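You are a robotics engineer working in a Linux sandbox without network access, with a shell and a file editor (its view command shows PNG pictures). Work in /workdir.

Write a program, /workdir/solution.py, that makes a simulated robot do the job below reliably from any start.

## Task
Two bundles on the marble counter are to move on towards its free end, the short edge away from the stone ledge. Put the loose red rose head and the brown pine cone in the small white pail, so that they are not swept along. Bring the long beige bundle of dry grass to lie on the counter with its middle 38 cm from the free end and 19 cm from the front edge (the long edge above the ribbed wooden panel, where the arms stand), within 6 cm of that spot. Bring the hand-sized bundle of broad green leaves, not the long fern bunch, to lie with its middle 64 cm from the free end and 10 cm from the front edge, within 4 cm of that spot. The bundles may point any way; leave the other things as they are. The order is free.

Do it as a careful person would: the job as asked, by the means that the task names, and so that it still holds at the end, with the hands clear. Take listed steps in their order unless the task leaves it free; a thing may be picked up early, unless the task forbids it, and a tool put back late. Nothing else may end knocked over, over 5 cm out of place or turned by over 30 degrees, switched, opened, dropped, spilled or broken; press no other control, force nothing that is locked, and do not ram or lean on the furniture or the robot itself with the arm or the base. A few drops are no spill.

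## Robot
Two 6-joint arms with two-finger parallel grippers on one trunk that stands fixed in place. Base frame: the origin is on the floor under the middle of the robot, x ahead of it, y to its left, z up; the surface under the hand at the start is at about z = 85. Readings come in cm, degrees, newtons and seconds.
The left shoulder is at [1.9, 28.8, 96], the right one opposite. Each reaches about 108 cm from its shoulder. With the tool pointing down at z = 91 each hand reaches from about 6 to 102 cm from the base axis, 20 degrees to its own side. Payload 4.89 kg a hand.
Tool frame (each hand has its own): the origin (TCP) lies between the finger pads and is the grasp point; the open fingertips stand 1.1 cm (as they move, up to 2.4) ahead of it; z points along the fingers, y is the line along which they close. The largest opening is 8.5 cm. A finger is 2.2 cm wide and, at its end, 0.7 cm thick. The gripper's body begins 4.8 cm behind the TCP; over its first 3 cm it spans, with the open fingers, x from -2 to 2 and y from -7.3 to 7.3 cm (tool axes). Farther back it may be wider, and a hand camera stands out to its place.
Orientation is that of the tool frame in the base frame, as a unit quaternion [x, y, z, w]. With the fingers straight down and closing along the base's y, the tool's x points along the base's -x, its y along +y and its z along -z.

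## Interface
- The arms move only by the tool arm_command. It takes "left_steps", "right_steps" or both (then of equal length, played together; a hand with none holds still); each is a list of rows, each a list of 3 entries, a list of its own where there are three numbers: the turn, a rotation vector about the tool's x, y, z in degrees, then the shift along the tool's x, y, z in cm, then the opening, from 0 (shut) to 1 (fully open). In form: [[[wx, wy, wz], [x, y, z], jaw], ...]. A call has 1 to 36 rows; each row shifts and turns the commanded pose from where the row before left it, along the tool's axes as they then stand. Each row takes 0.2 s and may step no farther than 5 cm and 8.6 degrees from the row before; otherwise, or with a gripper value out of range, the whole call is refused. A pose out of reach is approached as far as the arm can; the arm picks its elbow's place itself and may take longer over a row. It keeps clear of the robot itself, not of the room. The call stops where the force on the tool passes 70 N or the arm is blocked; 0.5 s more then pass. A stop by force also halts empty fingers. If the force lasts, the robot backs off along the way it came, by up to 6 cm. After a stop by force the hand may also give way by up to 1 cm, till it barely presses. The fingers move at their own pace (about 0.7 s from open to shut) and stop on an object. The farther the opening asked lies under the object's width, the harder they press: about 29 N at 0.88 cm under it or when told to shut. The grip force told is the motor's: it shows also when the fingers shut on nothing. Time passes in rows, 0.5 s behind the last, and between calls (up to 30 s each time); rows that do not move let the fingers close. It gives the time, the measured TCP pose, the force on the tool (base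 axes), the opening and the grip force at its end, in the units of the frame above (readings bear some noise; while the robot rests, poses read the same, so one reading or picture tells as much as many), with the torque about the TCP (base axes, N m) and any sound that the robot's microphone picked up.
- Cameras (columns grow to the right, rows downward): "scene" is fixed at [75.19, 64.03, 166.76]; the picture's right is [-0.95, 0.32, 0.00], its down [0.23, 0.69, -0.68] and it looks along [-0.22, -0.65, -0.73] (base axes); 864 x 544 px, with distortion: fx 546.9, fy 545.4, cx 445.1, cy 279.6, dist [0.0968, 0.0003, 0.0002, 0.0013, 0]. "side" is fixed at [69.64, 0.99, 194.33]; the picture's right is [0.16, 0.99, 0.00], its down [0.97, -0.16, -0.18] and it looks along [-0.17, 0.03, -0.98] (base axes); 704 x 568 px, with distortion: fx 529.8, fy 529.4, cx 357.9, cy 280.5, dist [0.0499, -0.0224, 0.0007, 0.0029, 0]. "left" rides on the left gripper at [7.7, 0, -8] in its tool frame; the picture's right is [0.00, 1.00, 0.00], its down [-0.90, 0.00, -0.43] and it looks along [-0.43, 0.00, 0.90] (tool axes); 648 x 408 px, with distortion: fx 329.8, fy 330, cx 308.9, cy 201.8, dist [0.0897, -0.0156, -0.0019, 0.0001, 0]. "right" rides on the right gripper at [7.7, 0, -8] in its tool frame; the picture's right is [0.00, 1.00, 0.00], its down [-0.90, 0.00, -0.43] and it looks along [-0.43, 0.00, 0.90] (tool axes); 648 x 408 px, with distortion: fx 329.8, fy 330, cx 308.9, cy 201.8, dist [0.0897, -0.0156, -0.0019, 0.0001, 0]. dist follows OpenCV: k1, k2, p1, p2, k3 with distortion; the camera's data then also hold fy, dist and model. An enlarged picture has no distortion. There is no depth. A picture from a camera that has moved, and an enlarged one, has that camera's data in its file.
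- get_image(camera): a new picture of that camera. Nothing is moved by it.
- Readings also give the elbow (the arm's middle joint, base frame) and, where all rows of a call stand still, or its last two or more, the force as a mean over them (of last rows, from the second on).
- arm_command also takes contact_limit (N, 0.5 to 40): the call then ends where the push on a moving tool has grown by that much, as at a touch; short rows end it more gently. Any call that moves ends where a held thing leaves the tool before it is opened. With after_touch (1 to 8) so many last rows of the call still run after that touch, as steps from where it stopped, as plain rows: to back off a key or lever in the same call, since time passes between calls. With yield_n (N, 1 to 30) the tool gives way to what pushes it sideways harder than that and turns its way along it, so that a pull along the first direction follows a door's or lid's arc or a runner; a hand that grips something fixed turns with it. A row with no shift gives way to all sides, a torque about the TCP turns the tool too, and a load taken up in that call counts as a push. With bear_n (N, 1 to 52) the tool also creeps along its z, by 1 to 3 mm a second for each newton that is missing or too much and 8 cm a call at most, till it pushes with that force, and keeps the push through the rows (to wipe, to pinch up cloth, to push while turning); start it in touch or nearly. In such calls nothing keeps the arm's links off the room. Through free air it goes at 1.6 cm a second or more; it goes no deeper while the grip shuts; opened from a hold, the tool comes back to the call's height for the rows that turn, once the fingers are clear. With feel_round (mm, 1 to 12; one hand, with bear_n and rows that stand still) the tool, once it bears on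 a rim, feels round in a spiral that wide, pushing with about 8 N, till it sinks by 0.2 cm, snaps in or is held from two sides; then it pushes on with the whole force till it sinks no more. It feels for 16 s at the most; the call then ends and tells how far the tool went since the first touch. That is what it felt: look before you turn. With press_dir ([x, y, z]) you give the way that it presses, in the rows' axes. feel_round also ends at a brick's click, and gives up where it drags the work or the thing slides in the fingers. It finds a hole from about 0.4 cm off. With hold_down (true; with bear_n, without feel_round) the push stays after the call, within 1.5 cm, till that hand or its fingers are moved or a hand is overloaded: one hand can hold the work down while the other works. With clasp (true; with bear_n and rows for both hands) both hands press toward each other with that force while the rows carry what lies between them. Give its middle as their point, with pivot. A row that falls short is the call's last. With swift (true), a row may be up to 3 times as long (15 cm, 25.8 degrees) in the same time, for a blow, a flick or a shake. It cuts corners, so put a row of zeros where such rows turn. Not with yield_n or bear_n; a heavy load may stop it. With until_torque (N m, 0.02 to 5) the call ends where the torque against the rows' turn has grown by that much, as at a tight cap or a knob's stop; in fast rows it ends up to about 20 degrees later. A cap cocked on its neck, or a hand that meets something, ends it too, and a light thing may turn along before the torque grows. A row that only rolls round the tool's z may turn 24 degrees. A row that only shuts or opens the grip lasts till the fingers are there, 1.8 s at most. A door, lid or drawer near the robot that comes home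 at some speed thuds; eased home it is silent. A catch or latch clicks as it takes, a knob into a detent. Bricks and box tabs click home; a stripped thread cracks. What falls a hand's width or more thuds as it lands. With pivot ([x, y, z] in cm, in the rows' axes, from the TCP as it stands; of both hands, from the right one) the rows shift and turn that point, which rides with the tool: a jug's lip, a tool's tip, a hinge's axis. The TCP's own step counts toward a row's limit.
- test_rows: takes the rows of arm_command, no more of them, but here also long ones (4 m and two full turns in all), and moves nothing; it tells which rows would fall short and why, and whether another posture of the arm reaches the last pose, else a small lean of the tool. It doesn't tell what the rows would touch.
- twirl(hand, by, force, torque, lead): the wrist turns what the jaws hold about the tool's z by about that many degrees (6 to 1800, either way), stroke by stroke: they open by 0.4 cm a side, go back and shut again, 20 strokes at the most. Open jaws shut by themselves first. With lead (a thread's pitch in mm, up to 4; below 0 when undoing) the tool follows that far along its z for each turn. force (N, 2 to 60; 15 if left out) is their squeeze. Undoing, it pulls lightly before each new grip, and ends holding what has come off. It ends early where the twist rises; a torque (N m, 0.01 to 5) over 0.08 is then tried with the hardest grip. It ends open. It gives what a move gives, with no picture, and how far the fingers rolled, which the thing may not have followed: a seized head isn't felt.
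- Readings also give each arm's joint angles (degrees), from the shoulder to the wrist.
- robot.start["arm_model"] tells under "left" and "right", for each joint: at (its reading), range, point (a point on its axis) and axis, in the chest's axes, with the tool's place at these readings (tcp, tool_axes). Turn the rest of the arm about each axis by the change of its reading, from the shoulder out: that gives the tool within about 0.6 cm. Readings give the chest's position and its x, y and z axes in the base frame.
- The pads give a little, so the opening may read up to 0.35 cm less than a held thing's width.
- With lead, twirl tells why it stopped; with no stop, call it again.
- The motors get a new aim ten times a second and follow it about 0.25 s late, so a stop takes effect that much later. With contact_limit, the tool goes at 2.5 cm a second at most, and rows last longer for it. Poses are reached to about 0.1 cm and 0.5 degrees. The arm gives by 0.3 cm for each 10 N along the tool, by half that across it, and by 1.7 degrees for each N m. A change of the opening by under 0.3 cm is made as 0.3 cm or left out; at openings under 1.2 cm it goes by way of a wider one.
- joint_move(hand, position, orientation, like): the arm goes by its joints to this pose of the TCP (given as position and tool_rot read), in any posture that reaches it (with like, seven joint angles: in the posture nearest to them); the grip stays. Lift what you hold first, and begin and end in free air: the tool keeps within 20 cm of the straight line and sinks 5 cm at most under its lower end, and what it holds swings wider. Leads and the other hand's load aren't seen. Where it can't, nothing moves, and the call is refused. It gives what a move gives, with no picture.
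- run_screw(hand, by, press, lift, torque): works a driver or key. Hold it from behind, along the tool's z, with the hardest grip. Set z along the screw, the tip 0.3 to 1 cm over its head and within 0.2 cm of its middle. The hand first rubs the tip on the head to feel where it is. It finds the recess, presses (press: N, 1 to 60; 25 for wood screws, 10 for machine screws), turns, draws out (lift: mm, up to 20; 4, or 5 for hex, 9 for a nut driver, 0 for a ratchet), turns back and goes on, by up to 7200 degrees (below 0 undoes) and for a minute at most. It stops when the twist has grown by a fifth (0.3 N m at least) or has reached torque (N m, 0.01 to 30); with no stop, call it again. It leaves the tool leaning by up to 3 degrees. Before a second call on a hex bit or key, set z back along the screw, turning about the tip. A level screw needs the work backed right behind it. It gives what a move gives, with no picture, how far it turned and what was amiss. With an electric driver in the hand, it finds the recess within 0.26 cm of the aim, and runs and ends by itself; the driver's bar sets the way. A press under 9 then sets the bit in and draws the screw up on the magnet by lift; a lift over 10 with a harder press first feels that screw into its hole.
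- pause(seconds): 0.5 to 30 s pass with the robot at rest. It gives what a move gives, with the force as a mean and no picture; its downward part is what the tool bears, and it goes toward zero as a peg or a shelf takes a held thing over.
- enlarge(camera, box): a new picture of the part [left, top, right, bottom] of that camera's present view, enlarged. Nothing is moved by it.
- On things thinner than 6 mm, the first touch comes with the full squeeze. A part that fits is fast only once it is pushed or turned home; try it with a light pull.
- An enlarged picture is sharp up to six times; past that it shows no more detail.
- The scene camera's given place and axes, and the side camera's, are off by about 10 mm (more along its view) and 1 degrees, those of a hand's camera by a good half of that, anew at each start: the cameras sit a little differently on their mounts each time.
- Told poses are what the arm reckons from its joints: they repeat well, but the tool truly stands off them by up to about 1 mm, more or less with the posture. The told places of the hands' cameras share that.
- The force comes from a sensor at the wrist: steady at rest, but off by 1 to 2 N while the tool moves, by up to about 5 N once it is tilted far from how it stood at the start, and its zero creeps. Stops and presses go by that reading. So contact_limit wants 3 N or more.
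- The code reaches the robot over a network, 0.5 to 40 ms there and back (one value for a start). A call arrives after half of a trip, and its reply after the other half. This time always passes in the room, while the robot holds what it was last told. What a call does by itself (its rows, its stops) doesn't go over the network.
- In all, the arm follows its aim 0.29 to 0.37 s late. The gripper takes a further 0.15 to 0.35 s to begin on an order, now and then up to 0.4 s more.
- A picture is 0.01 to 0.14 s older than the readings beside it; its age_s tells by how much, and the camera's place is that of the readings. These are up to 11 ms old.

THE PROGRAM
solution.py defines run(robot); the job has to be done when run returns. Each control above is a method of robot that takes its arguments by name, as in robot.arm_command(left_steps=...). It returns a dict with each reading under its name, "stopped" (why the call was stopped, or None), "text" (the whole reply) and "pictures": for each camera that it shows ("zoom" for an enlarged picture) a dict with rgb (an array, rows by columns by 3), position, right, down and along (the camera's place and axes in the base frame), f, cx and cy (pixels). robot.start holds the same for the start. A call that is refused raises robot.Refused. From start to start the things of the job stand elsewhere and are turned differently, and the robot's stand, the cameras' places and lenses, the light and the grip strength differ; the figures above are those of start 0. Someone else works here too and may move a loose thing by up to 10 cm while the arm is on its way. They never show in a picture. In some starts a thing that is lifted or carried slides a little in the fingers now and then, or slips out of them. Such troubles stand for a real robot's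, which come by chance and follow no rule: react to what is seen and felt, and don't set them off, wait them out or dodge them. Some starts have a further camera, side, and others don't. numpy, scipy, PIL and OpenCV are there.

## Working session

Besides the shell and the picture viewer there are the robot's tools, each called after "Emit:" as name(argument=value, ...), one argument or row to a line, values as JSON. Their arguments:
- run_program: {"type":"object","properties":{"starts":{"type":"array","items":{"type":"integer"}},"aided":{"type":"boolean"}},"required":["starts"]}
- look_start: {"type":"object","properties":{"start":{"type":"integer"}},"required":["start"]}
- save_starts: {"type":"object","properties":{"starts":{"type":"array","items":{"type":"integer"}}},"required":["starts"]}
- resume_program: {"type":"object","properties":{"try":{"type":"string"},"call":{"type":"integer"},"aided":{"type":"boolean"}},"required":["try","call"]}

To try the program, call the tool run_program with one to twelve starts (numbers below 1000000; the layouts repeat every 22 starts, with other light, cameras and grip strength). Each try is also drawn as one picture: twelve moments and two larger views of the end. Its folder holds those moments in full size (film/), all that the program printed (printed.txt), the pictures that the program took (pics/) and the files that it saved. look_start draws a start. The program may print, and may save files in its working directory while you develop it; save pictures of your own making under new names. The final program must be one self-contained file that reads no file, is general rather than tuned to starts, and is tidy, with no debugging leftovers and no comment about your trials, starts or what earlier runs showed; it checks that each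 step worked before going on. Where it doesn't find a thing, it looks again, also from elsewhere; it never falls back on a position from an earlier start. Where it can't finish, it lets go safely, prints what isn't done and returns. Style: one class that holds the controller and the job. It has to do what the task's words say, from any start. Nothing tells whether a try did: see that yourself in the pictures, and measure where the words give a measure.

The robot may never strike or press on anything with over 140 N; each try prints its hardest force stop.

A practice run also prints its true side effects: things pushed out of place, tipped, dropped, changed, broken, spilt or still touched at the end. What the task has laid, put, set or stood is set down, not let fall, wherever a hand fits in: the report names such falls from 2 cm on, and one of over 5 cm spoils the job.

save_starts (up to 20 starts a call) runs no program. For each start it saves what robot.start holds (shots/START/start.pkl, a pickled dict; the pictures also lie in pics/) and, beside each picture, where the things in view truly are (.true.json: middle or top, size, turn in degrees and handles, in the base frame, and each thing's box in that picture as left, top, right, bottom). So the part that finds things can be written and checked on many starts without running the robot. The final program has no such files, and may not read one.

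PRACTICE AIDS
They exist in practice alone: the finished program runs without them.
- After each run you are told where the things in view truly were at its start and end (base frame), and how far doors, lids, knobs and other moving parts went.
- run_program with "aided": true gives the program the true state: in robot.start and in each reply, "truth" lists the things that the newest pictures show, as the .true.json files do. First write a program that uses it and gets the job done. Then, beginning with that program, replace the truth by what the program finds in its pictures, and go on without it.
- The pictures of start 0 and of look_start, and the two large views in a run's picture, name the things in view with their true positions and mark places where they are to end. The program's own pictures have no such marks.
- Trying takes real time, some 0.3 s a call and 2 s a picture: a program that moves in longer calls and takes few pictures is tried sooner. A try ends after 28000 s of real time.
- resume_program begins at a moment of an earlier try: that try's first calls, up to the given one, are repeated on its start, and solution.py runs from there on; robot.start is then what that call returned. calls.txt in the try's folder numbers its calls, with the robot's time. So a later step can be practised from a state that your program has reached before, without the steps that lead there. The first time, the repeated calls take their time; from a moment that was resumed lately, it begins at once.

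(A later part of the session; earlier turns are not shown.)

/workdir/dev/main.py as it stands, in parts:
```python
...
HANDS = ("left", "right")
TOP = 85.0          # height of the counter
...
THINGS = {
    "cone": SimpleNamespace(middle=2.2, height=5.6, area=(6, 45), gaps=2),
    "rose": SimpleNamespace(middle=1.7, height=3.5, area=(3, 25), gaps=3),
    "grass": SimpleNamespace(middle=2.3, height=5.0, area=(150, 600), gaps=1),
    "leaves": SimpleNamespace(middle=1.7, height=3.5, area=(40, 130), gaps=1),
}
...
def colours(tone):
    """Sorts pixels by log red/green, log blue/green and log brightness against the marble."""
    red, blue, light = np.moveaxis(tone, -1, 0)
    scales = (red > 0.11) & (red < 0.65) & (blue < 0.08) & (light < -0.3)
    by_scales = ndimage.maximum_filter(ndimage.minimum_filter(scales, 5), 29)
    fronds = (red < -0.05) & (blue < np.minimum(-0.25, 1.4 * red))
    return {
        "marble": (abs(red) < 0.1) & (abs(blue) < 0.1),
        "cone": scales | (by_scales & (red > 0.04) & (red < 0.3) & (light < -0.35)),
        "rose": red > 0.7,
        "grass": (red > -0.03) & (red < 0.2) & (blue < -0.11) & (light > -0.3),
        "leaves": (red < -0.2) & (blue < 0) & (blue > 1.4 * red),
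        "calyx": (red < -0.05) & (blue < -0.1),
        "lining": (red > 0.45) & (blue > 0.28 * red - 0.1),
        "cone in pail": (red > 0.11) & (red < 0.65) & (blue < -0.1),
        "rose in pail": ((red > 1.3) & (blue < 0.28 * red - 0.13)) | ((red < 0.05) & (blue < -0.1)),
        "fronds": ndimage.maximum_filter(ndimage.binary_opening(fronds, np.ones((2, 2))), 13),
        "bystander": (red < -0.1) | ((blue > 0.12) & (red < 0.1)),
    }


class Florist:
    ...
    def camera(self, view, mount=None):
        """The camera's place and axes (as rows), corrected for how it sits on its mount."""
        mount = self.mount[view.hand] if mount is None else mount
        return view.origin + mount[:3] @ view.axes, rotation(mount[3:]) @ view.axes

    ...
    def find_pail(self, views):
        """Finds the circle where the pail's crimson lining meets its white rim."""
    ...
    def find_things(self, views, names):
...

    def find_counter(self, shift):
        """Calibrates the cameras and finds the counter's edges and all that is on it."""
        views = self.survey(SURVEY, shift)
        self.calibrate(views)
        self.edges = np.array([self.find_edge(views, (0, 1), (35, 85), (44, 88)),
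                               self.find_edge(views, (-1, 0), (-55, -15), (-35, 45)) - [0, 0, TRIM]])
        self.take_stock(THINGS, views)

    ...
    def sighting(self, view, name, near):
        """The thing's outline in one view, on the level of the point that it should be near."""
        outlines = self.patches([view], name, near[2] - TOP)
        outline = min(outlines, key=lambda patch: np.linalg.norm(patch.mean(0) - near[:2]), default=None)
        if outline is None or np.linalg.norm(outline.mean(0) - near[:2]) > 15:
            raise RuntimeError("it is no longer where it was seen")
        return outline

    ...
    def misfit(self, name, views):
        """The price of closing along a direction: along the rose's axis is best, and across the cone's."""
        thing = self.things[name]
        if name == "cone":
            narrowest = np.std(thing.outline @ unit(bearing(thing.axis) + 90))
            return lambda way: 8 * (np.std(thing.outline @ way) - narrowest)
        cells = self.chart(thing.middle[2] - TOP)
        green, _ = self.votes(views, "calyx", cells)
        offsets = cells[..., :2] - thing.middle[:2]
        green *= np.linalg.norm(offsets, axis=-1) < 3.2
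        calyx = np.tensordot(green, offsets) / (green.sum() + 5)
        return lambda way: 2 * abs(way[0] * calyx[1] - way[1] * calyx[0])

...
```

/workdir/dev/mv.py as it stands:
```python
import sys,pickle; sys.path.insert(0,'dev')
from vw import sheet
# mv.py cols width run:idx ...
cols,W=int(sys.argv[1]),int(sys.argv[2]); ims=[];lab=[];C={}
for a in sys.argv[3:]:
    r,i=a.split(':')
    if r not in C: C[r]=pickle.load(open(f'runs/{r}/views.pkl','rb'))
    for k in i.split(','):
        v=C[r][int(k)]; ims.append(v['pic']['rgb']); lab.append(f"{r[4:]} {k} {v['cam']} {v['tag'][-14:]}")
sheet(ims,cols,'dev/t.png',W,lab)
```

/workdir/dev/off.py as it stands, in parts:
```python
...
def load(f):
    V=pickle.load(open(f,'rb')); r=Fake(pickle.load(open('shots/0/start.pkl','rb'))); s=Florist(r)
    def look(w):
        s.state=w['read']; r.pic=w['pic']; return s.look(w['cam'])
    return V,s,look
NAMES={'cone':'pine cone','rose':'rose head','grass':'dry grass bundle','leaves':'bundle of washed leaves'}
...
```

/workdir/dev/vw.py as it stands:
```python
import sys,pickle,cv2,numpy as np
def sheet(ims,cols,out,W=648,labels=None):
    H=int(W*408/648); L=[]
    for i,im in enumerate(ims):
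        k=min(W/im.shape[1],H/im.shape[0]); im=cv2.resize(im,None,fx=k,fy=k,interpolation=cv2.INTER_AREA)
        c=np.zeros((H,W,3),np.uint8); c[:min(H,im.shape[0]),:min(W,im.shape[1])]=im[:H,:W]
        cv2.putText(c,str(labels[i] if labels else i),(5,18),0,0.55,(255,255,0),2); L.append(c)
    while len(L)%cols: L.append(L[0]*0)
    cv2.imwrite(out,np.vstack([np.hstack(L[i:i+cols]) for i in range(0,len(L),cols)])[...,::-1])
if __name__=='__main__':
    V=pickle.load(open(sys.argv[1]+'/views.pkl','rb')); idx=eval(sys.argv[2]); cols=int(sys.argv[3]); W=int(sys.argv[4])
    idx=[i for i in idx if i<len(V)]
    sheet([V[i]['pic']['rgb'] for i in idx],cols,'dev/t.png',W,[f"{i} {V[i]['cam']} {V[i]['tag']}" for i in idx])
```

Emit:
run_program(
  starts=[140,143,153],
  aided=true,
)

```text
start 140: the program ran to its end; ended at 975 s after 676 calls; force stops 0; side effects: none; picture: runs/036_start140/film.png
truly, at the start (base frame, cm): rose head middle [48.3, 2.7, 86.7], turned 125.0 degrees; dye pail middle [80.6, 4.6, 92.5], turned -37.0 degrees; pine cone middle [80.1, -12.1, 87.8], turned -80.0 degrees; dry grass bundle middle [62.0, 3.0, 87.7], turned 0.0 degrees; marble counter top [49.0, 10.0, 85.0], turned -90.0 degrees; bundle of washed leaves middle [45.4, -22.7, 86.7], turned 0.0 degrees; fern bunch middle [52.0, -43.2, 89.4], turned -90.0 degrees
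truly, at the end (base frame, cm): rose head middle [81.6, 8.7, 87.0], turned 44.0 degrees; dye pail middle [81.5, 4.8, 92.5], turned -38.0 degrees; pine cone middle [82.1, 5.1, 86.8], turned 105.0 degrees; dry grass bundle middle [61.9, 3.0, 87.7], turned 0.0 degrees; marble counter top [49.0, 10.0, 85.0], turned -90.0 degrees; bundle of washed leaves middle [45.4, -22.7, 86.7], turned 0.0 degrees; fern bunch middle [52.0, -43.2, 89.4], turned -90.0 degrees; rose petal middle [36.6, -46.3, 85.1], turned 110.0 degrees; rose petal middle [62.2, 60.3, 85.2], turned -100.0 degrees
truly, parts that move: blue tape dispenser roll turns from 0 (shut) to 360 (open) degrees: -0 at the start, -0 to -0 on the way, -0 at the end; blue small tape dispenser roll turns from 0 (shut) to 360 (open) degrees: -0 at the start, -0 to -0 on the way, -0 at the end
stow cone: drop
   cone z2.7 lean 7 y.way 0.8 axis.way 0.7: along 5.6 across 1.1
stow cone: drop
   cone z1.4 lean 16 y.way 1.0 axis.way 0.4: along 4.9 across -2.9
stow cone: drop
   cone z1.4 lean 16 y.way 0.9 axis.way 0.7: along 6.8 across 0.1
stow rose: drop
   rose z1.8 lean 0 y.way 1.0 axis.way 1.0: along 3.6 across -0.1
stow rose: drop
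   rose z1.7 lean 9 y.way 1.0 axis.way 1.0: along 6.6 across 0.0
stow rose: drop
   rose z1.8 lean 16 y.way 0.8 axis.way 0.0: along 3.3 across 0.6
Not done: the bundle of grass is not at its place; the bundle of leaves is not at its place.

start 143: the program ran to its end; ended at 2332 s after 1360 calls; force stops 0; side effects: none; picture: runs/036_start143/film.png
truly, at the start (base frame, cm): rose head middle [54.6, -15.2, 86.7], turned 158.0 degrees; dye pail middle [87.7, -25.7, 92.5], turned 90.0 degrees; pine cone middle [82.1, -7.5, 87.8], turned 144.0 degrees; dry grass bundle middle [67.0, -2.0, 87.7], turned 0.0 degrees; marble counter top [54.0, 5.0, 85.0], turned -90.0 degrees; bundle of washed leaves middle [50.4, -27.7, 86.7], turned 0.0 degrees
truly, at the end (base frame, cm): rose head middle [85.4, -23.3, 86.6], turned 94.0 degrees; dye pail middle [87.9, -25.7, 92.5], turned 91.0 degrees; pine cone middle [90.3, -25.5, 86.8], turned -7.0 degrees; dry grass bundle middle [67.0, -2.0, 87.7], turned 0.0 degrees; marble counter top [54.0, 5.0, 85.0], turned -90.0 degrees; bundle of washed leaves middle [50.4, -27.7, 86.7], turned 0.0 degrees; rose petal middle [41.6, -51.3, 85.1], turned 110.0 degrees; fern bunch middle [57.0, -48.2, 89.4], turned -90.0 degrees
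truly, parts that move: blue tape dispenser roll turns from 0 (shut) to 360 (open) degrees: -0 at the start, -0 to -0 on the way, -0 at the end; blue small tape dispenser roll turns from 0 (shut) to 360 (open) degrees: -0 at the start, -0 to -0 on the way, -0 at the end
stow cone: drop
   cone z3.2 lean 34 y.way 0.9 axis.way 0.4: along 4.0 across -2.1
stow cone: drop
   cone z1.4 lean 7 y.way 0.8 axis.way 0.9: along 1.8 across 0.3
stow cone: drop
   cone z1.4 lean 7 y.way 1.0 axis.way 0.0: along 7.2 across 1.7
stow rose: it slipped in the fingers
stow rose: there is no room for a hand
stow rose: the two views of it disagree
stow rose: there is no room for a hand
stow rose: the two views of it disagree
stow rose: it or the pail has not been found
stow rose: it or the pail has not been found
stow rose: it or the pail has not been found
stow rose: it or the pail has not been found
stow rose: it or the pail has not been found
stow rose: it or the pail has not been found
stow rose: it or the pail has not been found
stow rose: it or the pail has not been found
stow rose: it or the pail has not been found
stow rose: it or the pail has not been found
   rose z1.5 lean 48 y.way 0.5 axis.way 1.0: along 0.9 across 0.5
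stow rose: drop
   rose z1.5 lean 38 y.way 0.6 axis.way 1.0: along 1.1 across -0.2
   rose z1.7 lean 36 y.way 0.8 axis.way 0.9: along 4.2 across 1.3
stow rose: drop
   rose z1.9 lean 28 y.way 1.0 axis.way 0.2: along 6.7 across -1.2
stow rose: drop
   rose z1.7 lean 7 y.way 1.0 axis.way 0.8: along 6.4 across -0.9
Not done: the bundle of grass is not at its place; the bundle of leaves is not at its place.

start 153: the program ran to its end; ended at 999 s after 641 calls; force stops 0; side effects: none; picture: runs/036_start153/film.png
truly, at the start (base frame, cm): rose head middle [52.0, 0.4, 86.7], turned -3.0 degrees; dye pail middle [90.3, -0.7, 92.5], turned 8.0 degrees; pine cone middle [73.2, -21.2, 87.8], turned 119.0 degrees; dry grass bundle middle [62.0, 3.0, 87.7], turned 0.0 degrees; marble counter top [49.0, 10.0, 85.0], turned -90.0 degrees; bundle of washed leaves middle [45.4, -22.7, 86.7], turned 0.0 degrees; fern bunch middle [52.0, -43.2, 89.4], turned -90.0 degrees; blue tape dispenser roll middle [80.6, 35.5, 92.1], turned to -0.0 degrees (shut 0.0, open 360.0); rose petal middle [36.5, -46.3, 85.1], turned 110.0 degrees
truly, at the end (base frame, cm): rose head middle [93.7, 0.6, 87.1], turned -44.0 degrees; dye pail middle [90.6, -0.8, 92.5], turned 8.0 degrees; pine cone middle [87.7, -0.8, 86.8], turned -8.0 degrees; dry grass bundle middle [62.0, 3.0, 87.7], turned 0.0 degrees; marble counter top [49.0, 10.0, 85.0], turned -90.0 degrees; bundle of washed leaves middle [45.4, -22.7, 86.7], turned 0.0 degrees; fern bunch middle [52.0, -43.2, 89.4], turned -90.0 degrees; rose petal middle [36.5, -46.3, 85.1], turned 110.0 degrees; rose petal middle [62.2, 60.2, 85.2], turned -100.0 degrees
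truly, parts that move: blue tape dispenser roll turns from 0 (shut) to 360 (open) degrees: -0 at the start, -0 to -0 on the way, -0 at the end; blue small tape dispenser roll turns from 0 (shut) to 360 (open) degrees: -0 at the start, -0 to -0 on the way, -0 at the end
stow cone: drop
   cone z1.4 lean 42 y.way 0.7 axis.way 1.0: along -0.3 across -0.6
stow cone: drop
   cone z1.4 lean 0 y.way 0.9 axis.way 0.9: along 1.6 across -2.2
stow cone: drop
   cone z1.4 lean 0 y.way 1.0 axis.way 0.1: along 6.3 across -0.5
stow rose: drop
   rose z1.2 lean 0 y.way 1.0 axis.way 0.2: along 2.8 across -1.1
stow rose: drop
   rose z1.2 lean 10 y.way 0.8 axis.way 0.6: along 3.2 across 1.0
stow rose: drop
   rose z1.7 lean 26 y.way 0.9 axis.way 0.8: along 1.8 across -1.6
Not done: the bundle of grass is not at its place; the bundle of leaves is not at its place.
```

```bash
cd /workdir; python - <<'E'
import pickle,numpy as np
V=pickle.load(open('runs/036_start143/views.pkl','rb'))
I=[i for i,w in enumerate(V) if w['tag'].endswith('inspect') and w['truth']['pine cone']['centre'][0]>84 and abs(w['truth']['pine cone']['centre'][1]+25.7)<5]
for i in I[:16]: print(i,V[i]['n'],V[i]['cam'],V[i]['truth']['rose head']['centre'],V[i]['read'][V[i]['cam']+'_position'])
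import os; os.system('python dev/mv.py 4 400 036_start143:'+','.join(map(str,I[2:14])))
E
grep -E "^(inspect ->|drag|nudge|take_hold|.*RAISED)" runs/036_start143/log.txt | grep -A30 -m1 "take_hold rose" | cut -c1-100 | head -24
```

```text
106 275 right [54.6, -15.2, 86.7] [50.92, -17.53, 110.64]
107 277 right [54.6, -15.2, 86.7] [57.62, -12.97, 110.7]
121 347 right [80.6, -29.3, 86.5] [79.83, -24.77, 110.74]
122 349 right [80.6, -29.3, 86.5] [81.09, -32.7, 110.74]
134 371 right [80.6, -29.3, 86.5] [77.9, -25.7, 110.68]
135 373 right [80.6, -29.3, 86.5] [80.43, -32.77, 110.71]
147 395 right [80.6, -29.3, 86.5] [78.49, -25.37, 110.75]
148 397 right [80.6, -29.3, 86.5] [81.15, -32.72, 110.75]
160 419 right [80.6, -29.3, 86.5] [77.04, -26.87, 110.7]
161 421 right [80.6, -29.3, 86.5] [81.17, -32.75, 110.69]
403 893 right [80.6, -29.3, 86.5] [79.69, -24.84, 110.64]
404 895 right [80.6, -29.3, 86.5] [81.1, -32.55, 110.71]
418 928 right [80.1, -28.4, 86.5] [78.34, -24.63, 110.7]
419 930 right [80.1, -28.4, 86.5] [80.38, -32.06, 110.6]
433 989 right [79.9, -28.4, 86.5] [78.79, -24.3, 110.7]
434 991 right [79.9, -28.4, 86.5] [80.81, -32.08, 110.74]
take_hold rose
put_in_pail RAISED it slipped in the fingers
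inspect -> {'rose': ([81.4, -28.8, 86.4], 143, 11), 'grass': ([67.2, -1.6, 87.3], 84, 324), 'leaves'
inspect RAISED the two views of it disagree
inspect -> {'rose': ([81.4, -28.7, 86.4], 150, 9), 'grass': ([67.2, -1.6, 87.3], 84, 325), 'leaves':
inspect RAISED the two views of it disagree
inspect -> {'rose': ([81.1, -28.7, 86.4], 141, 11), 'grass': ([67.2, -1.6, 87.3], 84, 324), 'leaves'
drag rose
inspect -> {'rose': ([80.6, -28.1, 86.4], 148, 11), 'grass': ([67.2, -1.6, 87.3], 84, 324), 'leaves'
take_hold rose
put_in_pail RAISED drop
inspect -> {'rose': ([80.3, -28.2, 86.9], 136, 11), 'grass': ([67.2, -1.6, 87.3], 84, 323), 'leaves'
drag rose
inspect -> {'rose': ([79.3, -28.0, 86.9], 145, 13), 'grass': ([67.2, -1.6, 87.3], 84, 325), 'leaves'
drag rose
inspect -> {'rose': ([78.2, -23.7, 86.9], -176, 13), 'grass': ([67.2, -1.6, 87.3], 84, 323), 'leaves
take_hold rose
put_in_pail RAISED drop
inspect -> {'rose': ([78.4, -23.4, 86.9], 136, 12), 'grass': ([67.2, -1.6, 87.3], 84, 324), 'leaves'
drag rose
inspect -> {'rose': ([75.5, -29.9, 87.7], 71, 15), 'grass': ([67.2, -1.6, 87.3], 84, 324), 'leaves':
take_hold rose
put_in_pail RAISED drop
inspect -> {'rose': ([77.4, -32.4, 87.4], 80, 15), 'grass': ([67.2, -1.6, 87.3], 84, 324), 'leaves':
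```

View /workdir/dev/t.png

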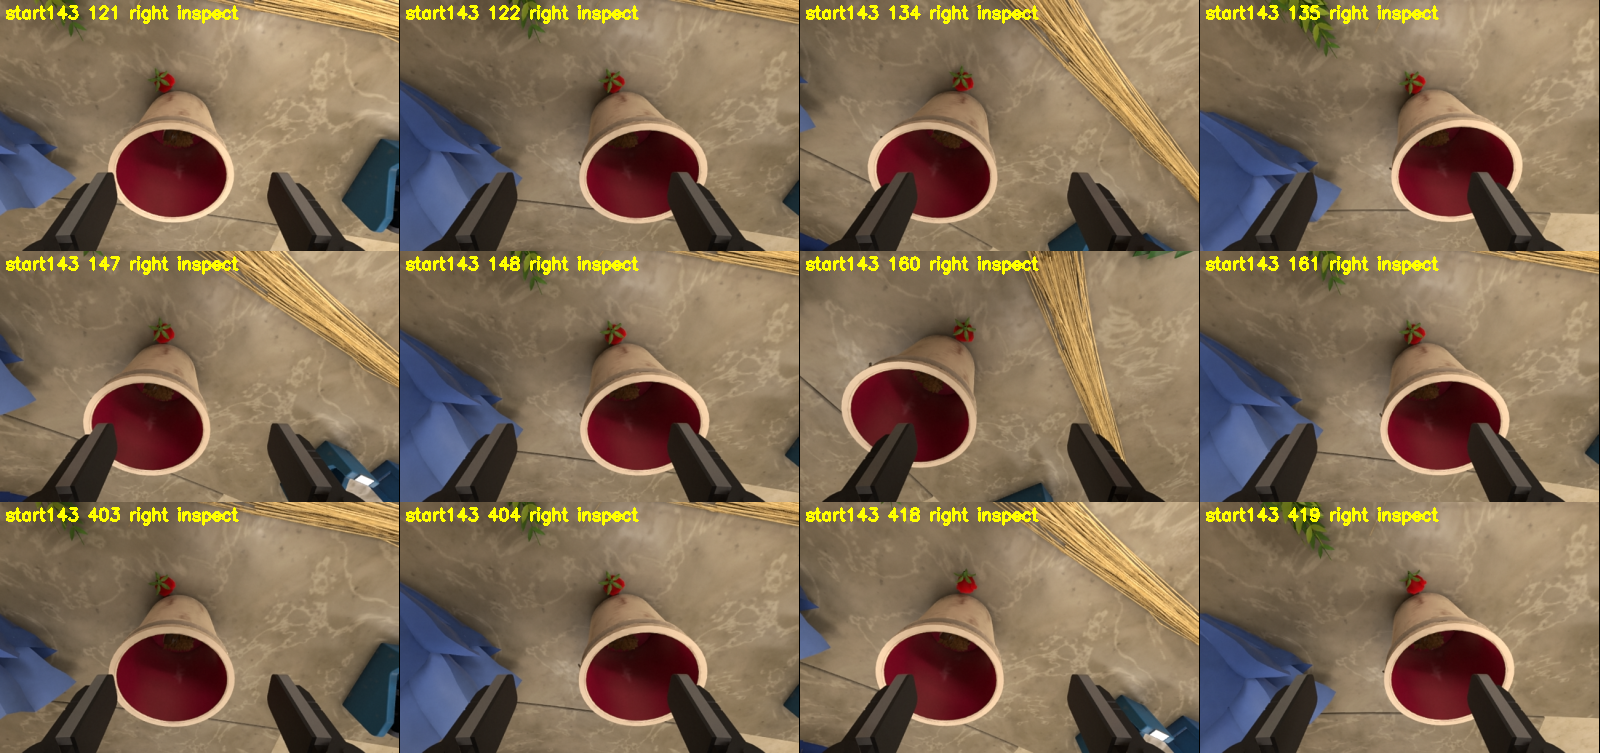

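```bash
cd /workdir; cat > dev/c14.py <<'E'
import sys; sys.path.insert(0,'dev')
from off import *
import os
from multiprocessing import Pool
def tri(s,views,name,near):
    origins=np.array([s.camera(v)[0] for v in views])
    rays=np.array([np.r_[s.sighting(v,name,near).mean(0),near[2]] for v in views])-origins
    L=np.linalg.lstsq((rays*[[1],[-1]]).T,origins[1]-origins[0],rcond=None)[0]; ends=origins+L[:,None]*rays; m=ends.mean(0)
    z=max(m[2],TOP+1.4); o=np.vstack([s.sighting(v,name,np.r_[m[:2],z]) for v in views])
    return np.r_[m,np.linalg.norm(ends[0]-ends[1]),o.mean(0),len(o)/32]
def one(run):
    out=[]
    V,s,look=load(f'runs/{run}/views.pkl'); s.mount,s.edges=pickle.load(open(f'runs/{run}/cal.pkl','rb'))
    L=[l.split() for l in open(f'runs/{run}/log.txt')]
    for k,l in enumerate(L):
        if l[:1]==['inspect'] and len(l)==3 and l[2] in('rose','cone'):
            I=[int(x[2]) for x in L[k:k+14] if len(x)>2 and x[1]=='view'][:2]
            if len(I)<2 or not V[I[1]]['tag'].endswith('inspect'): continue
            name=l[2]; T=V[I[1]]['truth']; t=np.array(T[NAMES[name]]['centre'])
            if t[2]<80: continue
            views=[look(V[i]) for i in I]; s.pail=np.r_[T['dye pail']['centre'][:2],100]; near=np.r_[t[:2],TOP+THINGS[name].middle]
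            row=[]
            for size in (0,11,17,25) if name=='rose' else (0,):
                for v in views:
                    p=v.tone[...,0]>0.7
                    if size: v.colours['rose']=p|(ndimage.maximum_filter(p,size)&v.colours['calyx'])
                try: row.append(tri(s,views,name,near))
                except RuntimeError: row.append(np.full(7,np.nan))
            out.append((run,I[0],name,t,np.array(row)))
    return out
if __name__=='__main__':
    runs=[r.split('/')[1] for r in sorted(glob.glob('runs/0[23]*/cal.pkl'))]
    with Pool() as P: R=sum(P.map(one,runs,1),[])
    pickle.dump(R,open('dev/insp.pkl','wb'))
    for name in('rose','cone'):
        S=[r for r in R if r[2]==name]; T=np.array([r[3] for r in S]); A=np.array([r[4] for r in S]); print(name,len(S))
        for k in range(A.shape[1]):
            a=A[:,k]; q=lambda e: np.nanpercentile(e,[50,90,98,100]).round(2)
            print(k,'nan',np.isnan(a[:,0]).sum(),'bad',((a[:,3]>0.7)|(a[:,2]<83.5)).sum(),'tri',q(np.linalg.norm(a[:,:2]-T[:,:2],axis=1)),'mean',q(np.linalg.norm(a[:,4:6]-T[:,:2],axis=1)),'dz',np.nanpercentile(a[:,2]-T[:,2],[0,2,10,50,90,98,100]).round(1),'area',np.nanpercentile(a[:,6],[0,50,100]).round(0))
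E
time python dev/c14.py
```

```text
rose 135
0 nan 0 bad 2 tri [0.49 0.74 0.96 2.35] mean [0.51 0.81 0.96 1.  ] dz [-5.3 -2.2 -0.9 -0.   0.5  0.8  1. ] area [4. 6. 8.]
1 nan 0 bad 1 tri [0.26 0.45 0.54 4.33] mean [0.25 0.48 0.61 0.66] dz [-15.2  -1.3  -0.7  -0.1   0.4   0.7   0.7] area [7. 7. 9.]
2 nan 0 bad 1 tri [0.19 0.39 0.48 2.08] mean [0.19 0.43 0.52 0.56] dz [-7.5 -1.1 -0.6 -0.1  0.3  0.6  0.8] area [7. 8. 9.]
3 nan 0 bad 1 tri [0.18 0.31 0.47 1.77] mean [0.18 0.33 0.42 0.74] dz [-6.4 -1.  -0.7 -0.1  0.3  0.6  0.7] area [ 7.  8. 11.]
cone 131
0 nan 0 bad 0 tri [0.24 0.46 0.55 0.86] mean [0.24 0.47 0.57 0.84] dz [-3.2 -1.9 -1.5 -0.4  0.4  0.7  0.8] area [14. 16. 21.]
real	1m35.933s
user	2m49.166s
sys	0m13.783s
```

```bash
cd /workdir; python - <<'E'
s=open('dev/main.py').read()
def rep(a,b):
    global s
    assert s.count(a)==1,a
    s=s.replace(a,b)
rep('''    fronds = (red < -0.05) & (blue < np.minimum(-0.25, 1.4 * red))
''','''    petals, calyx = red > 0.7, (red < -0.05) & (blue < -0.1)
    leaves = (red < -0.2) & (blue < 0) & (blue > 1.4 * red)
    fronds = calyx & (blue < np.minimum(-0.25, 1.4 * red))
''')
rep('''        "rose": red > 0.7,
''','''        "rose": petals | (ndimage.maximum_filter(petals, 19) & calyx & ~leaves),
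''')
rep('''        "leaves": (red < -0.2) & (blue < 0) & (blue > 1.4 * red),
        "calyx": (red < -0.05) & (blue < -0.1),
''','''        "leaves": leaves,
        "calyx": calyx,
''')
rep("return lambda way: 2 * abs(way[0] * calyx[1]","return lambda way: 2.5 * abs(way[0] * calyx[1]")
open('dev/main.py','w').write(s)
E
sed -i 's/for size in (0,11,17,25) if/for size in (0,) if/' dev/c14.py; python dev/c14.py
cat > dev/c15.py <<'E'
import sys; sys.path.insert(0,'dev')
from off import *
from multiprocessing import Pool
def one(run):
    out=[]
    V,s,look=load(f'runs/{run}/views.pkl'); s.mount,s.edges=pickle.load(open(f'runs/{run}/cal.pkl','rb'))
    i=0; seen=[]
    while i+10<=len(V):
        if all(V[i+k]['tag'].endswith(('take_stock','find_counter')) and V[i+k]['cam']==HANDS[k%2] for k in range(10)):
            T=V[i+9]['truth']; t=np.array(T['rose head']['centre']); P=T['dye pail']['centre']
            key=np.r_[t,T['pine cone']['centre'][:2] if np.linalg.norm(np.subtract(T['pine cone']['centre'],P)[:2])<6 and 0 else [0,0]]
            if not any(np.linalg.norm(key-k)<1 for k in seen):
                seen.append(key); views=[look(w) for w in V[i:i+10]]; s.find_pail(views); s.things={}; s.find_things(views,['rose','cone'])
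                for n in('rose','cone'):
                    c=np.array(T[NAMES[n]]['centre']); inside=np.linalg.norm(c[:2]-P[:2])<6 or c[2]<80; th=s.things.get(n)
                    out.append((run,i,n,inside,np.nan if th is None else np.linalg.norm(th.middle[:2]-c[:2]),np.nan if th is None else len(th.outline)/16,c.tolist()))
            i+=10
        else: i+=1
    return out
if __name__=='__main__':
    runs=[r.split('/')[1] for r in sorted(glob.glob('runs/0[23]*/cal.pkl'))]
    with Pool() as P: R=sum(P.map(one,runs,1),[])
    for n in('rose','cone'):
        O=np.array([r[4:6] for r in R if r[2]==n and not r[3]]); print(n,len(O),'err',np.nanpercentile(O[:,0],[50,90,100]),'area',np.nanpercentile(O[:,1],[0,50,100]))
        print(' missed',[(r[0],r[1],r[6]) for r in R if r[2]==n and not r[3] and not r[4]<2.5])
        print(' false',[(r[0],r[1],r[4]) for r in R if r[2]==n and r[3] and r[4]==r[4]],'of',sum(r[2]==n and r[3] for r in R))
E
time python dev/c15.py
```

```text
rose 135
0 nan 0 bad 1 tri [0.19 0.36 0.49 2.08] mean [0.19 0.4  0.49 0.55] dz [-7.5 -0.9 -0.7 -0.1  0.3  0.6  0.6] area [7. 8. 9.]
cone 131
0 nan 0 bad 0 tri [0.24 0.46 0.55 0.86] mean [0.24 0.47 0.57 0.84] dz [-3.2 -1.9 -1.5 -0.4  0.4  0.7  0.8] area [14. 16. 21.]
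rose 124 err [0.22 0.36 1.05] area [ 7.81  9.47 13.25]
 missed []
 false [] of 19
cone 52 err [0.15 0.33 0.48] area [17.12 19.84 22.31]
 missed []
 false [('022_start12', 35, np.float64(36.47949046170952)), ('026_start149', 22, np.float64(44.06377852449556)), ('028_start143', 22, np.float64(49.4928241046814)), ('028_start149', 66, np.float64(47.58626890306368)), ('028_start150', 22, np.float64(15.422666050701729)), ('030_start149', 127, np.float64(43.87831609693037)), ('030_start149', 157, np.float64(43.70939565865408)), ('033_start140', 214, np.float64(144.32885438988606)), ('033_start140', 229, np.float64(144.45603174724724)), ('033_start140', 244, np.float64(144.40798176525797)), ('034_start140', 111, np.float64(24.443266305226242)), ('034_start140', 126, np.float64(24.36508575080813)), ('034_start140', 141, np.float64(24.578064657469707)), ('034_start143', 111, np.float64(46.684189201862694)), ('034_start143', 126, np.float64(46.85039386870224)), ('034_start143', 141, np.float64(46.73139251806575)), ('034_start143', 156, np.float64(46.347813901298885)), ('036_start140', 111, np.float64(22.525041360887762)), ('036_start140', 126, np.float64(22.431743692998594)), ('036_start140', 156, np.float64(22.741485210305612)), ('036_start143', 111, np.float64(45.16366975423672)), ('036_start143', 408, np.float64(45.25222706680836)), ('036_start143', 438, np.float64(45.03873449324724)), ('036_start143', 453, np.float64(45.134944419796014)), ('036_start143', 483, np.float64(45.05952173040712)), ('036_start143', 498, np.float64(44.91273554128069)), ('036_start143', 513, np.float64(44.82555694449504)), ('036_start153', 111, np.float64(28.412061176161654)), ('036_start153', 126, np.float64(24.62012788134313)), ('036_start153', 141, np.float64(26.46731757244116)), ('036_start153', 156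, np.float64(24.462825402777742)), ('036_start153', 171, np.float64(28.44511087234985)), ('036_start153', 186, np.float64(28.199037966864147))] of 91
real	1m58.992s
user	3m41.106s
sys	0m10.178s
```

```bash
cd /workdir && wc -l dev/main.py dev/main_v030.py && cat dev/main.py | sed -n 1,380p
```

```text
  1026 dev/main.py
   995 dev/main_v030.py
  2021 total
"""Puts the rose head and the pine cone in the pail, then moves the two bundles on.

Lengths are in cm and angles in degrees, in the base frame. A pose is
[x, y, z, yaw, lean_x, lean_y]: the place of the TCP, the turn of the downward tool
about the vertical, and how far its tip then leans towards x and towards y.
"""
import itertools
from types import SimpleNamespace

import cv2
import numpy as np
from scipy import ndimage
from scipy.optimize import least_squares
from scipy.spatial import cKDTree
from scipy.spatial.transform import Rotation

HANDS = ("left", "right")
TOP = 85.0          # height of the counter
OPEN = 8.5          # largest opening of a gripper
HOVER = 7.0         # length of the last, gentle approach
SLACK = 0.8         # how far the fingers open to let go in a tight place
STRADDLE = 2.5      # opening of fingers that rest on a thing to draw it along
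CELL = 0.25         # grain of the charts of the counter
TRIM = 0.5          # width of the light strip that forms the front edge
ROOM = 106.0        # how far from the free end the arms can work, clear of the ledge and its post
TURNS = range(-150, 151, 10)    # yaws of the tool against the way that its arm points
LEANS = [(0, 0), *itertools.product((7, 16, 28, 42), range(0, 360, 45))]     # how far, and which way
LOAD = [[[-2.8, -2.0, -3.0], [2.8, 2.0, 2.7]]]     # box round a held thing, in the tool frame
TRIES = 8

PAIL_HEIGHT, PAIL_MOUTH, PAIL_RIM, PAIL_FOOT = 15.0, 6.2, 7.1, 5.6
# Height of the middle, full height, least and greatest area seen from above, and how many
# cells deep the gaps in its colour may be.
THINGS = {
    "cone": SimpleNamespace(middle=2.2, height=5.6, area=(6, 45), gaps=2),
    "rose": SimpleNamespace(middle=1.7, height=3.5, area=(3, 25), gaps=3),
    "grass": SimpleNamespace(middle=2.3, height=5.0, area=(150, 600), gaps=1),
    "leaves": SimpleNamespace(middle=1.7, height=3.5, area=(40, 130), gaps=1),
}
# Distance from the free end, distance from the front edge, and tolerance.
GOALS = {"grass": (38, 19, 6), "leaves": (64, 10, 4)}

PARK = {"left": [40, 45, 120, 0, 0, 0], "right": [40, -35, 120, 0, 0, 0]}
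SURVEY = [
    {"left": [38, 25, 128, 0, 0, 0], "right": [38, -20, 128, 0, 0, 0]},
    {"left": [52, 34, 126, 0, -6, 0], "right": [52, -12, 126, 0, -6, 0]},
    {"left": [55, 38, 120, 70, 0, 0], "right": [62, -20, 122, 50, 8, 0]},
    {"left": [68, 18, 122, 0, 8, 0], "right": [68, -22, 122, 0, 8, 0]},
    {"left": [64, 22, 122, -60, 8, 0], "right": [54, -24, 120, -40, 0, 0]},
]


def rotation(vector):
    return cv2.Rodrigues(np.radians(np.array(vector, float)))[0]


def unit(angle):
    return np.array([np.cos(np.radians(angle)), np.sin(np.radians(angle))])


def bearing(vector):
    return np.degrees(np.arctan2(vector[1], vector[0]))


def wrap(angle):
    return (angle + 180) % 360 - 180


def alike(yaws, pose):
    """How many of these yaws put the fingers along much the same line as the pose does."""
    return sum(abs(wrap(2 * (yaw - pose[3]))) < 40 for yaw in yaws)


def attitude(pose):
    """The tool's axes at a pose, as columns."""
    return rotation([pose[5], -pose[4], 0]) @ rotation([0, 0, pose[3]]) @ np.diag([-1, 1, -1])


def backed(pose, distance=HOVER):
    """The pose that lies farther back along the tool."""
    return pose - np.r_[distance * attitude(pose)[:, 2], 0, 0, 0]


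def waypoints(path, step):
    """The path, cut into pieces that the arm can take in one row each."""
    poses = [np.array(path[0], float)]
    for start, end in zip(path, path[1:]):
        change = np.subtract(end, start)
        count = max(np.linalg.norm(change[:3]) / step, np.linalg.norm(change[3:]) / 7.5)
        poses += list(np.linspace(start, end, int(count) + 2)[1:])
    return poses


def hand_boxes(opening):
    """The gripper as boxes in the tool frame: fingers and palm first, then the body."""
    half = opening / 2
    tip = 2.4 - 1.3 * (opening / OPEN) ** 2.6
    finger = [[-1.1, half, tip - 3.8, 1.1, half + 1.1, tip],
              [-1.4, half, -5.0, 1.4, half + 3.0, tip - 3.8],
              [-2.0, 0.0, -9.7, 2.0, max(6.7, half + 3.0), -4.8]]
    mirrored = [[x0, -y1, z0, x1, -y0, z1] for x0, y0, z0, x1, y1, z1 in finger]
    body = [[-3.7, -3.7, -19.5, 3.7, 3.7, -9.0], [-5.3, -1.6, -11.8, 9.3, 1.6, -7.5],
            [-5.0, -5.0, -30.0, 5.0, 5.0, -19.5]]
    return np.array(finger + mirrored + body).reshape(-1, 2, 3)


def corners(boxes):
    return np.array([list(itertools.product(*box.T)) for box in boxes])


def grid(xs, ys, z):
    x, y = np.meshgrid(xs, ys, indexing="ij")
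    return np.stack([x, y, np.full(x.shape, float(z))], -1)


def ring(centre, radius, z, count=48):
    flat = centre[:2] + radius * unit(np.arange(count) * 360 / count).T
    return np.c_[flat, np.full(count, z)]


def colours(tone):
    """Sorts pixels by log red/green, log blue/green and log brightness against the marble."""
    red, blue, light = np.moveaxis(tone, -1, 0)
    scales = (red > 0.11) & (red < 0.65) & (blue < 0.08) & (light < -0.3)
    by_scales = ndimage.maximum_filter(ndimage.minimum_filter(scales, 5), 29)
    petals, calyx = red > 0.7, (red < -0.05) & (blue < -0.1)
    leaves = (red < -0.2) & (blue < 0) & (blue > 1.4 * red)
    fronds = calyx & (blue < np.minimum(-0.25, 1.4 * red))
    return {
        "marble": (abs(red) < 0.1) & (abs(blue) < 0.1),
        "cone": scales | (by_scales & (red > 0.04) & (red < 0.3) & (light < -0.35)),
        "rose": petals | (ndimage.maximum_filter(petals, 19) & calyx & ~leaves),
        "grass": (red > -0.03) & (red < 0.2) & (blue < -0.11) & (light > -0.3),
        "leaves": leaves,
        "calyx": calyx,
        "lining": (red > 0.45) & (blue > 0.28 * red - 0.1),
        "cone in pail": (red > 0.11) & (red < 0.65) & (blue < -0.1),
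        "rose in pail": ((red > 1.3) & (blue < 0.28 * red - 0.13)) | ((red < 0.05) & (blue < -0.1)),
        "fronds": ndimage.maximum_filter(ndimage.binary_opening(fronds, np.ones((2, 2))), 13),
        "bystander": (red < -0.1) | ((blue > 0.12) & (red < 0.1)),
    }


class Florist:
    """The controller and the job. A step that fails raises RuntimeError and is tried anew."""

    def __init__(self, robot):
        self.robot = robot
        self.state = robot.start
        self.arms = {hand: self.read_arm(hand) for hand in HANDS}
        self.jaw = {hand: OPEN for hand in HANDS}
        self.mount = {hand: np.zeros(6) for hand in HANDS}
        self.edges = None
        self.pail = None
        self.things = {}
        self.overview = []
        self.bystanders = np.zeros((0, 3))
        self.taken_from = {}
        self.tried = []
        self.false_leads = []

    # ---- Arms ----

    def read_arm(self, hand):
        """The arm's base and link lengths, from the robot's own model."""
        model = self.state["arm_model"][hand]
        chest, origin = np.array(self.state["chest axes"]), np.array(self.state["chest position"])
        points, axes = origin + np.array(model["point"]) @ chest, np.array(model["axis"]) @ chest
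        base = np.r_[points[0][:2], points[1][2]]
        wrist = points[6] + axes[6] * ((points[5] - points[6]) @ axes[6])
        upper, fore, link = (np.linalg.norm(np.cross(span, axes[1])) for span in
                             (points[3] - points[1], points[4] - points[3], wrist - points[4]))
        return SimpleNamespace(base=base, side=(wrist - base) @ axes[1], upper=upper, fore=fore, link=link,
                               tool=np.linalg.norm(origin + np.array(model["tcp"]) @ chest - wrist))

    def heading(self, hand, point):
        """The way that the arm points when its wrist is over a point."""
        arm = self.arms[hand]
        span = point[:2] - arm.base[:2]
        return bearing(span) - np.degrees(np.arcsin(np.clip(arm.side / np.linalg.norm(span), -1, 1)))

    def joints(self, hand, pose):
        """The wrist's two joints and the end of the forearm."""
        arm, axis = self.arms[hand], attitude(pose)[:, 2]
        wrist = pose[:3] - arm.tool * axis
        across = np.r_[unit(self.heading(hand, wrist) + 90), 0]
        ahead = np.cross(axis, across)
        joint = wrist - arm.link * ahead / np.linalg.norm(ahead)
        return np.array([wrist, joint, joint - arm.side * across])

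    def stretch(self, hand, pose):
        arm = self.arms[hand]
        return np.linalg.norm(self.joints(hand, pose)[2] - arm.base) / (arm.upper + arm.fore)

    def links(self, hand, pose):
        """Points along the wrist and the forearm."""
        arm, joints = self.arms[hand], self.joints(hand, pose)
        elbow = (arm.base + joints[2]) / 2
        elbow[2] += 0.6 * arm.fore * np.sqrt(max(0, 1 - self.stretch(hand, pose) ** 2))
        return np.vstack([np.linspace(a, b, 5) for a, b in zip(joints, [*joints[1:], elbow])])

    def within_reach(self, hand, pose, offset=(0, 0, 0), headroom=0):
        """Leans the tool outwards until the point `offset` of its frame reaches the pose's place."""
        outward = unit(self.heading(hand, pose))
        for lean in range(0, 56, 2):
            leant = pose + np.r_[0, 0, 0, 0, lean * outward]
            leant[:3] -= attitude(leant) @ offset
            if self.stretch(hand, leant + [0, 0, headroom, 0, 0, 0]) < 0.98:
                return leant
        return None

    def postures(self, hand, point, lean=(0, 0)):
        """Poses of all yaws at a point, with room to rise from there."""
        pose = self.within_reach(hand, np.r_[point, self.heading(hand, point), lean], headroom=HOVER)
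        return [] if pose is None else [pose + [0, 0, 0, turn, 0, 0] for turn in TURNS]

    def effort(self, hand, pose):
        """A mild price on leaning the tool, on twisting the wrist and on turning it from where it is."""
        return (0.02 * np.hypot(*pose[4:]) + 0.002 * abs(pose[3] - self.heading(hand, pose))
                + 0.003 * abs(pose[3] - self.pose(hand)[3]))

    def handiest(self, *points):
        return min(HANDS, key=lambda hand: sum(
            np.linalg.norm(point[:2] - self.arms[hand].base[:2]) ** 4 for point in points))

    def pose(self, hand):
        position = np.array(self.state[hand + "_position"])
        axes = Rotation.from_quat(self.state[hand + "_tool_rot"]).as_matrix()
        lean = unit(bearing(axes[:, 2])) * np.degrees(np.arccos(np.clip(-axes[2, 2], -1, 1)))
        yaw = bearing(-rotation([lean[1], -lean[0], 0]).T @ axes[:, 0])
        heading = self.heading(hand, position)
        return np.r_[position, heading + wrap(yaw - heading), lean]

    # ---- Motion ----

    def command(self, rows, **limits):
        """Plays the rows of one or both hands; returns why they stopped, or None."""
        for first in range(0, max(map(len, rows.values())), 36):
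            steps = {hand + "_steps": part[first:first + 36] for hand, part in rows.items()}
            self.state = self.robot.arm_command(**steps, **limits)
            if self.state["stopped"]:
                break
        return self.state["stopped"]

    def rows(self, hand, poses):
        return [[Rotation.from_matrix(attitude(a).T @ attitude(b)).as_rotvec(degrees=True).tolist(),
                 (attitude(a).T @ (b - a)[:3]).tolist(), self.jaw[hand] / OPEN]
                for a, b in zip(poses, poses[1:])]

    def move(self, hand, path, step=4.5, within=1.0, **limits):
        """Follows a path and insists on reaching its end with what the hand holds."""
        width = self.state[hand + "_grip_width"]
        stopped = self.command({hand: self.rows(hand, waypoints([self.pose(hand), *path], step))}, **limits)
        closed_in = hand in self.taken_from and width - self.state[hand + "_grip_width"] > 0.5
        if closed_in or "left the tool" in (stopped or ""):
            if self.grip_force(hand) < 3:
                self.taken_from.pop(hand, None)
            raise RuntimeError("it slipped in the fingers")
        if np.linalg.norm(self.pose(hand)[:3] - path[-1][:3]) > within:
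            raise RuntimeError(f"the {hand} hand stopped short: {stopped}")

    def feel_down(self, hand, goal, step):
        """Goes towards a pose until it touches something; tells whether it did."""
        return bool(self.command({hand: self.rows(hand, waypoints([self.pose(hand), goal], step))}, contact_limit=3))

    def move_both(self, goals):
        count = max(len(waypoints([self.pose(hand), goals[hand]], 4.5)) for hand in HANDS)
        stopped = self.command({hand: self.rows(hand, np.linspace(self.pose(hand), goals[hand], count))
                                for hand in HANDS})
        if stopped:
            raise RuntimeError(f"the hands stopped short: {stopped}")

    def set_jaw(self, hand, opening):
        self.jaw[hand] = float(min(opening, OPEN))
        return self.command({hand: [[[0, 0, 0], [0, 0, 0], self.jaw[hand] / OPEN]]})

    def grip_force(self, hand):
        """The force with which the fingers rest, as a mean of a few readings."""
        forces = []
        for _ in range(3):
            self.set_jaw(hand, self.jaw[hand])
            forces.append(self.state[hand + "_grip_force"])
        return np.mean(forces)

    def squeeze(self, hand, widest, pinch):
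        """Closes step by step until the fingers meet something, and then by `pinch` more."""
        for width in np.arange(widest, 2.0, -0.4):
            self.set_jaw(hand, width)
            if self.state[hand + "_grip_force"] > 3:
                self.set_jaw(hand, self.state[hand + "_grip_width"] - pinch)
                if self.grip_force(hand) > 5:
                    return
        raise RuntimeError("the fingers closed on nothing")

    def squeeze_gently(self, hand):
        """Closes by millimetres, each from a wider opening, until the fingers just touch."""
        for width in np.arange(4.3, 2.6, -0.1):
            lost_touch = self.set_jaw(hand, width + 0.45)
            lost_touch = self.set_jaw(hand, width) or lost_touch
            deflected = abs(self.state[hand + "_grip_width"] - width) > 0.095
            if self.grip_force(hand) > 0.55 or deflected or lost_touch:
                return
        raise RuntimeError("the fingers closed on nothing")

    def let_go(self, hand, slack):
        """Opens a little and draws back along the tool."""
        self.taken_from.pop(hand, None)
        self.set_jaw(hand, self.state[hand + "_grip_width"] + slack)
        self.move(hand, [backed(self.pose(hand))], step=2)

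    # ---- Keeping clear ----

    def obstacles(self, *spare):
        """Points of what must not be touched, and of the loose things but those to spare."""
        firm, loose = [self.bystanders], [np.zeros((0, 3))]
        if self.pail is not None:
            firm += [ring(self.pail, np.interp(z, [0, 8], [PAIL_FOOT, PAIL_RIM]), TOP + z)
                     for z in np.linspace(0, PAIL_HEIGHT, 11)]
            firm.append(ring(self.pail, PAIL_MOUTH, TOP + PAIL_HEIGHT))
        for name, thing in self.things.items():
            if name not in spare:
                flat = thing.outline[::9]
                loose += [np.c_[flat, np.full(len(flat), TOP + z)]
                          for z in np.linspace(1.5, THINGS[name].height, 3)]
        points = np.vstack(firm + loose)
        give = np.repeat([0, 0.35], [sum(map(len, firm)), sum(map(len, loose))])
        return SimpleNamespace(points=points, give=give, tree=cKDTree(points))

    def clearance(self, hand, pose, opening, obstacles):
        """The least gap between the obstacles and the hand, what it holds, the wrist and the forearm."""
        boxes = np.vstack([hand_boxes(opening), LOAD]) if hand in self.taken_from else hand_boxes(opening)
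        near = obstacles.tree.query_ball_point(backed(pose, 12)[:3], 22)
        local = (obstacles.points[near] - pose[:3]) @ attitude(pose)
        outside = np.maximum(abs(local[:, None] - boxes.mean(1)) - np.ptp(boxes, axis=1) / 2, 0)
        gaps = np.linalg.norm(outside, axis=-1).min(1) + obstacles.give[near]
        return gaps.min(initial=obstacles.tree.query(self.links(hand, pose))[0].min() - 6)

    def cheapest(self, options, obstacles, room=2.0, least=0.4):
        """The best of (cost, hand, path, opening) options, with a price on tight ones; None if none fits."""
        best, lowest = None, np.inf
        for cost, hand, path, opening in sorted(options, key=lambda option: option[0]):
            if cost >= lowest:
                break
            total = cost
            for pose in waypoints(path[::-1], 3):
                gap = self.clearance(hand, pose, opening, obstacles)
                total = max(total, cost + 6 * max(0, 1 - gap / room) ** 2 if gap > least else np.inf)
                if total >= lowest:
                    break
            else:
                best, lowest = SimpleNamespace(hand=hand, path=path, pose=path[-1], opening=opening), total
        return best

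    def choose(self, options, obstacles, room=2.0):
        plan = self.cheapest(options, obstacles, room)
        if plan is None:
            raise RuntimeError("there is no room for a hand")
        return plan

    def travel(self, hand, goal, step=4.5, room=3.5):
        """Goes to a pose by the lowest route that keeps clear of everything."""
        start, goal, obstacles = self.pose(hand), np.array(goal, float), self.obstacles()
        best, lowest, opening = [goal], np.inf, self.state[hand + "_grip_width"]
        for height in TOP + np.arange(0, 31, 5):
            raised = [self.within_reach(hand, np.r_[pose[:2], height, pose[3:]])
                      for pose in (start, goal) if pose[2] < height]
            if any(pose is None for pose in raised):
                continue
            gaps = np.array([self.clearance(hand, pose, opening, obstacles)
                             for pose in waypoints([start, *raised, goal], 3)])
            cost = np.sum(np.maximum(0, room - gaps) ** 2) + 0.02 * (height - TOP)
            if cost < lowest:
                best, lowest = [*raised, goal], cost
            if gaps.min() > room:
                break
        self.move(hand, best, step)

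    def park(self, hand):
        if np.linalg.norm(self.pose(hand) - PARK[hand]) > 2:
            self.travel(hand, PARK[hand])
```

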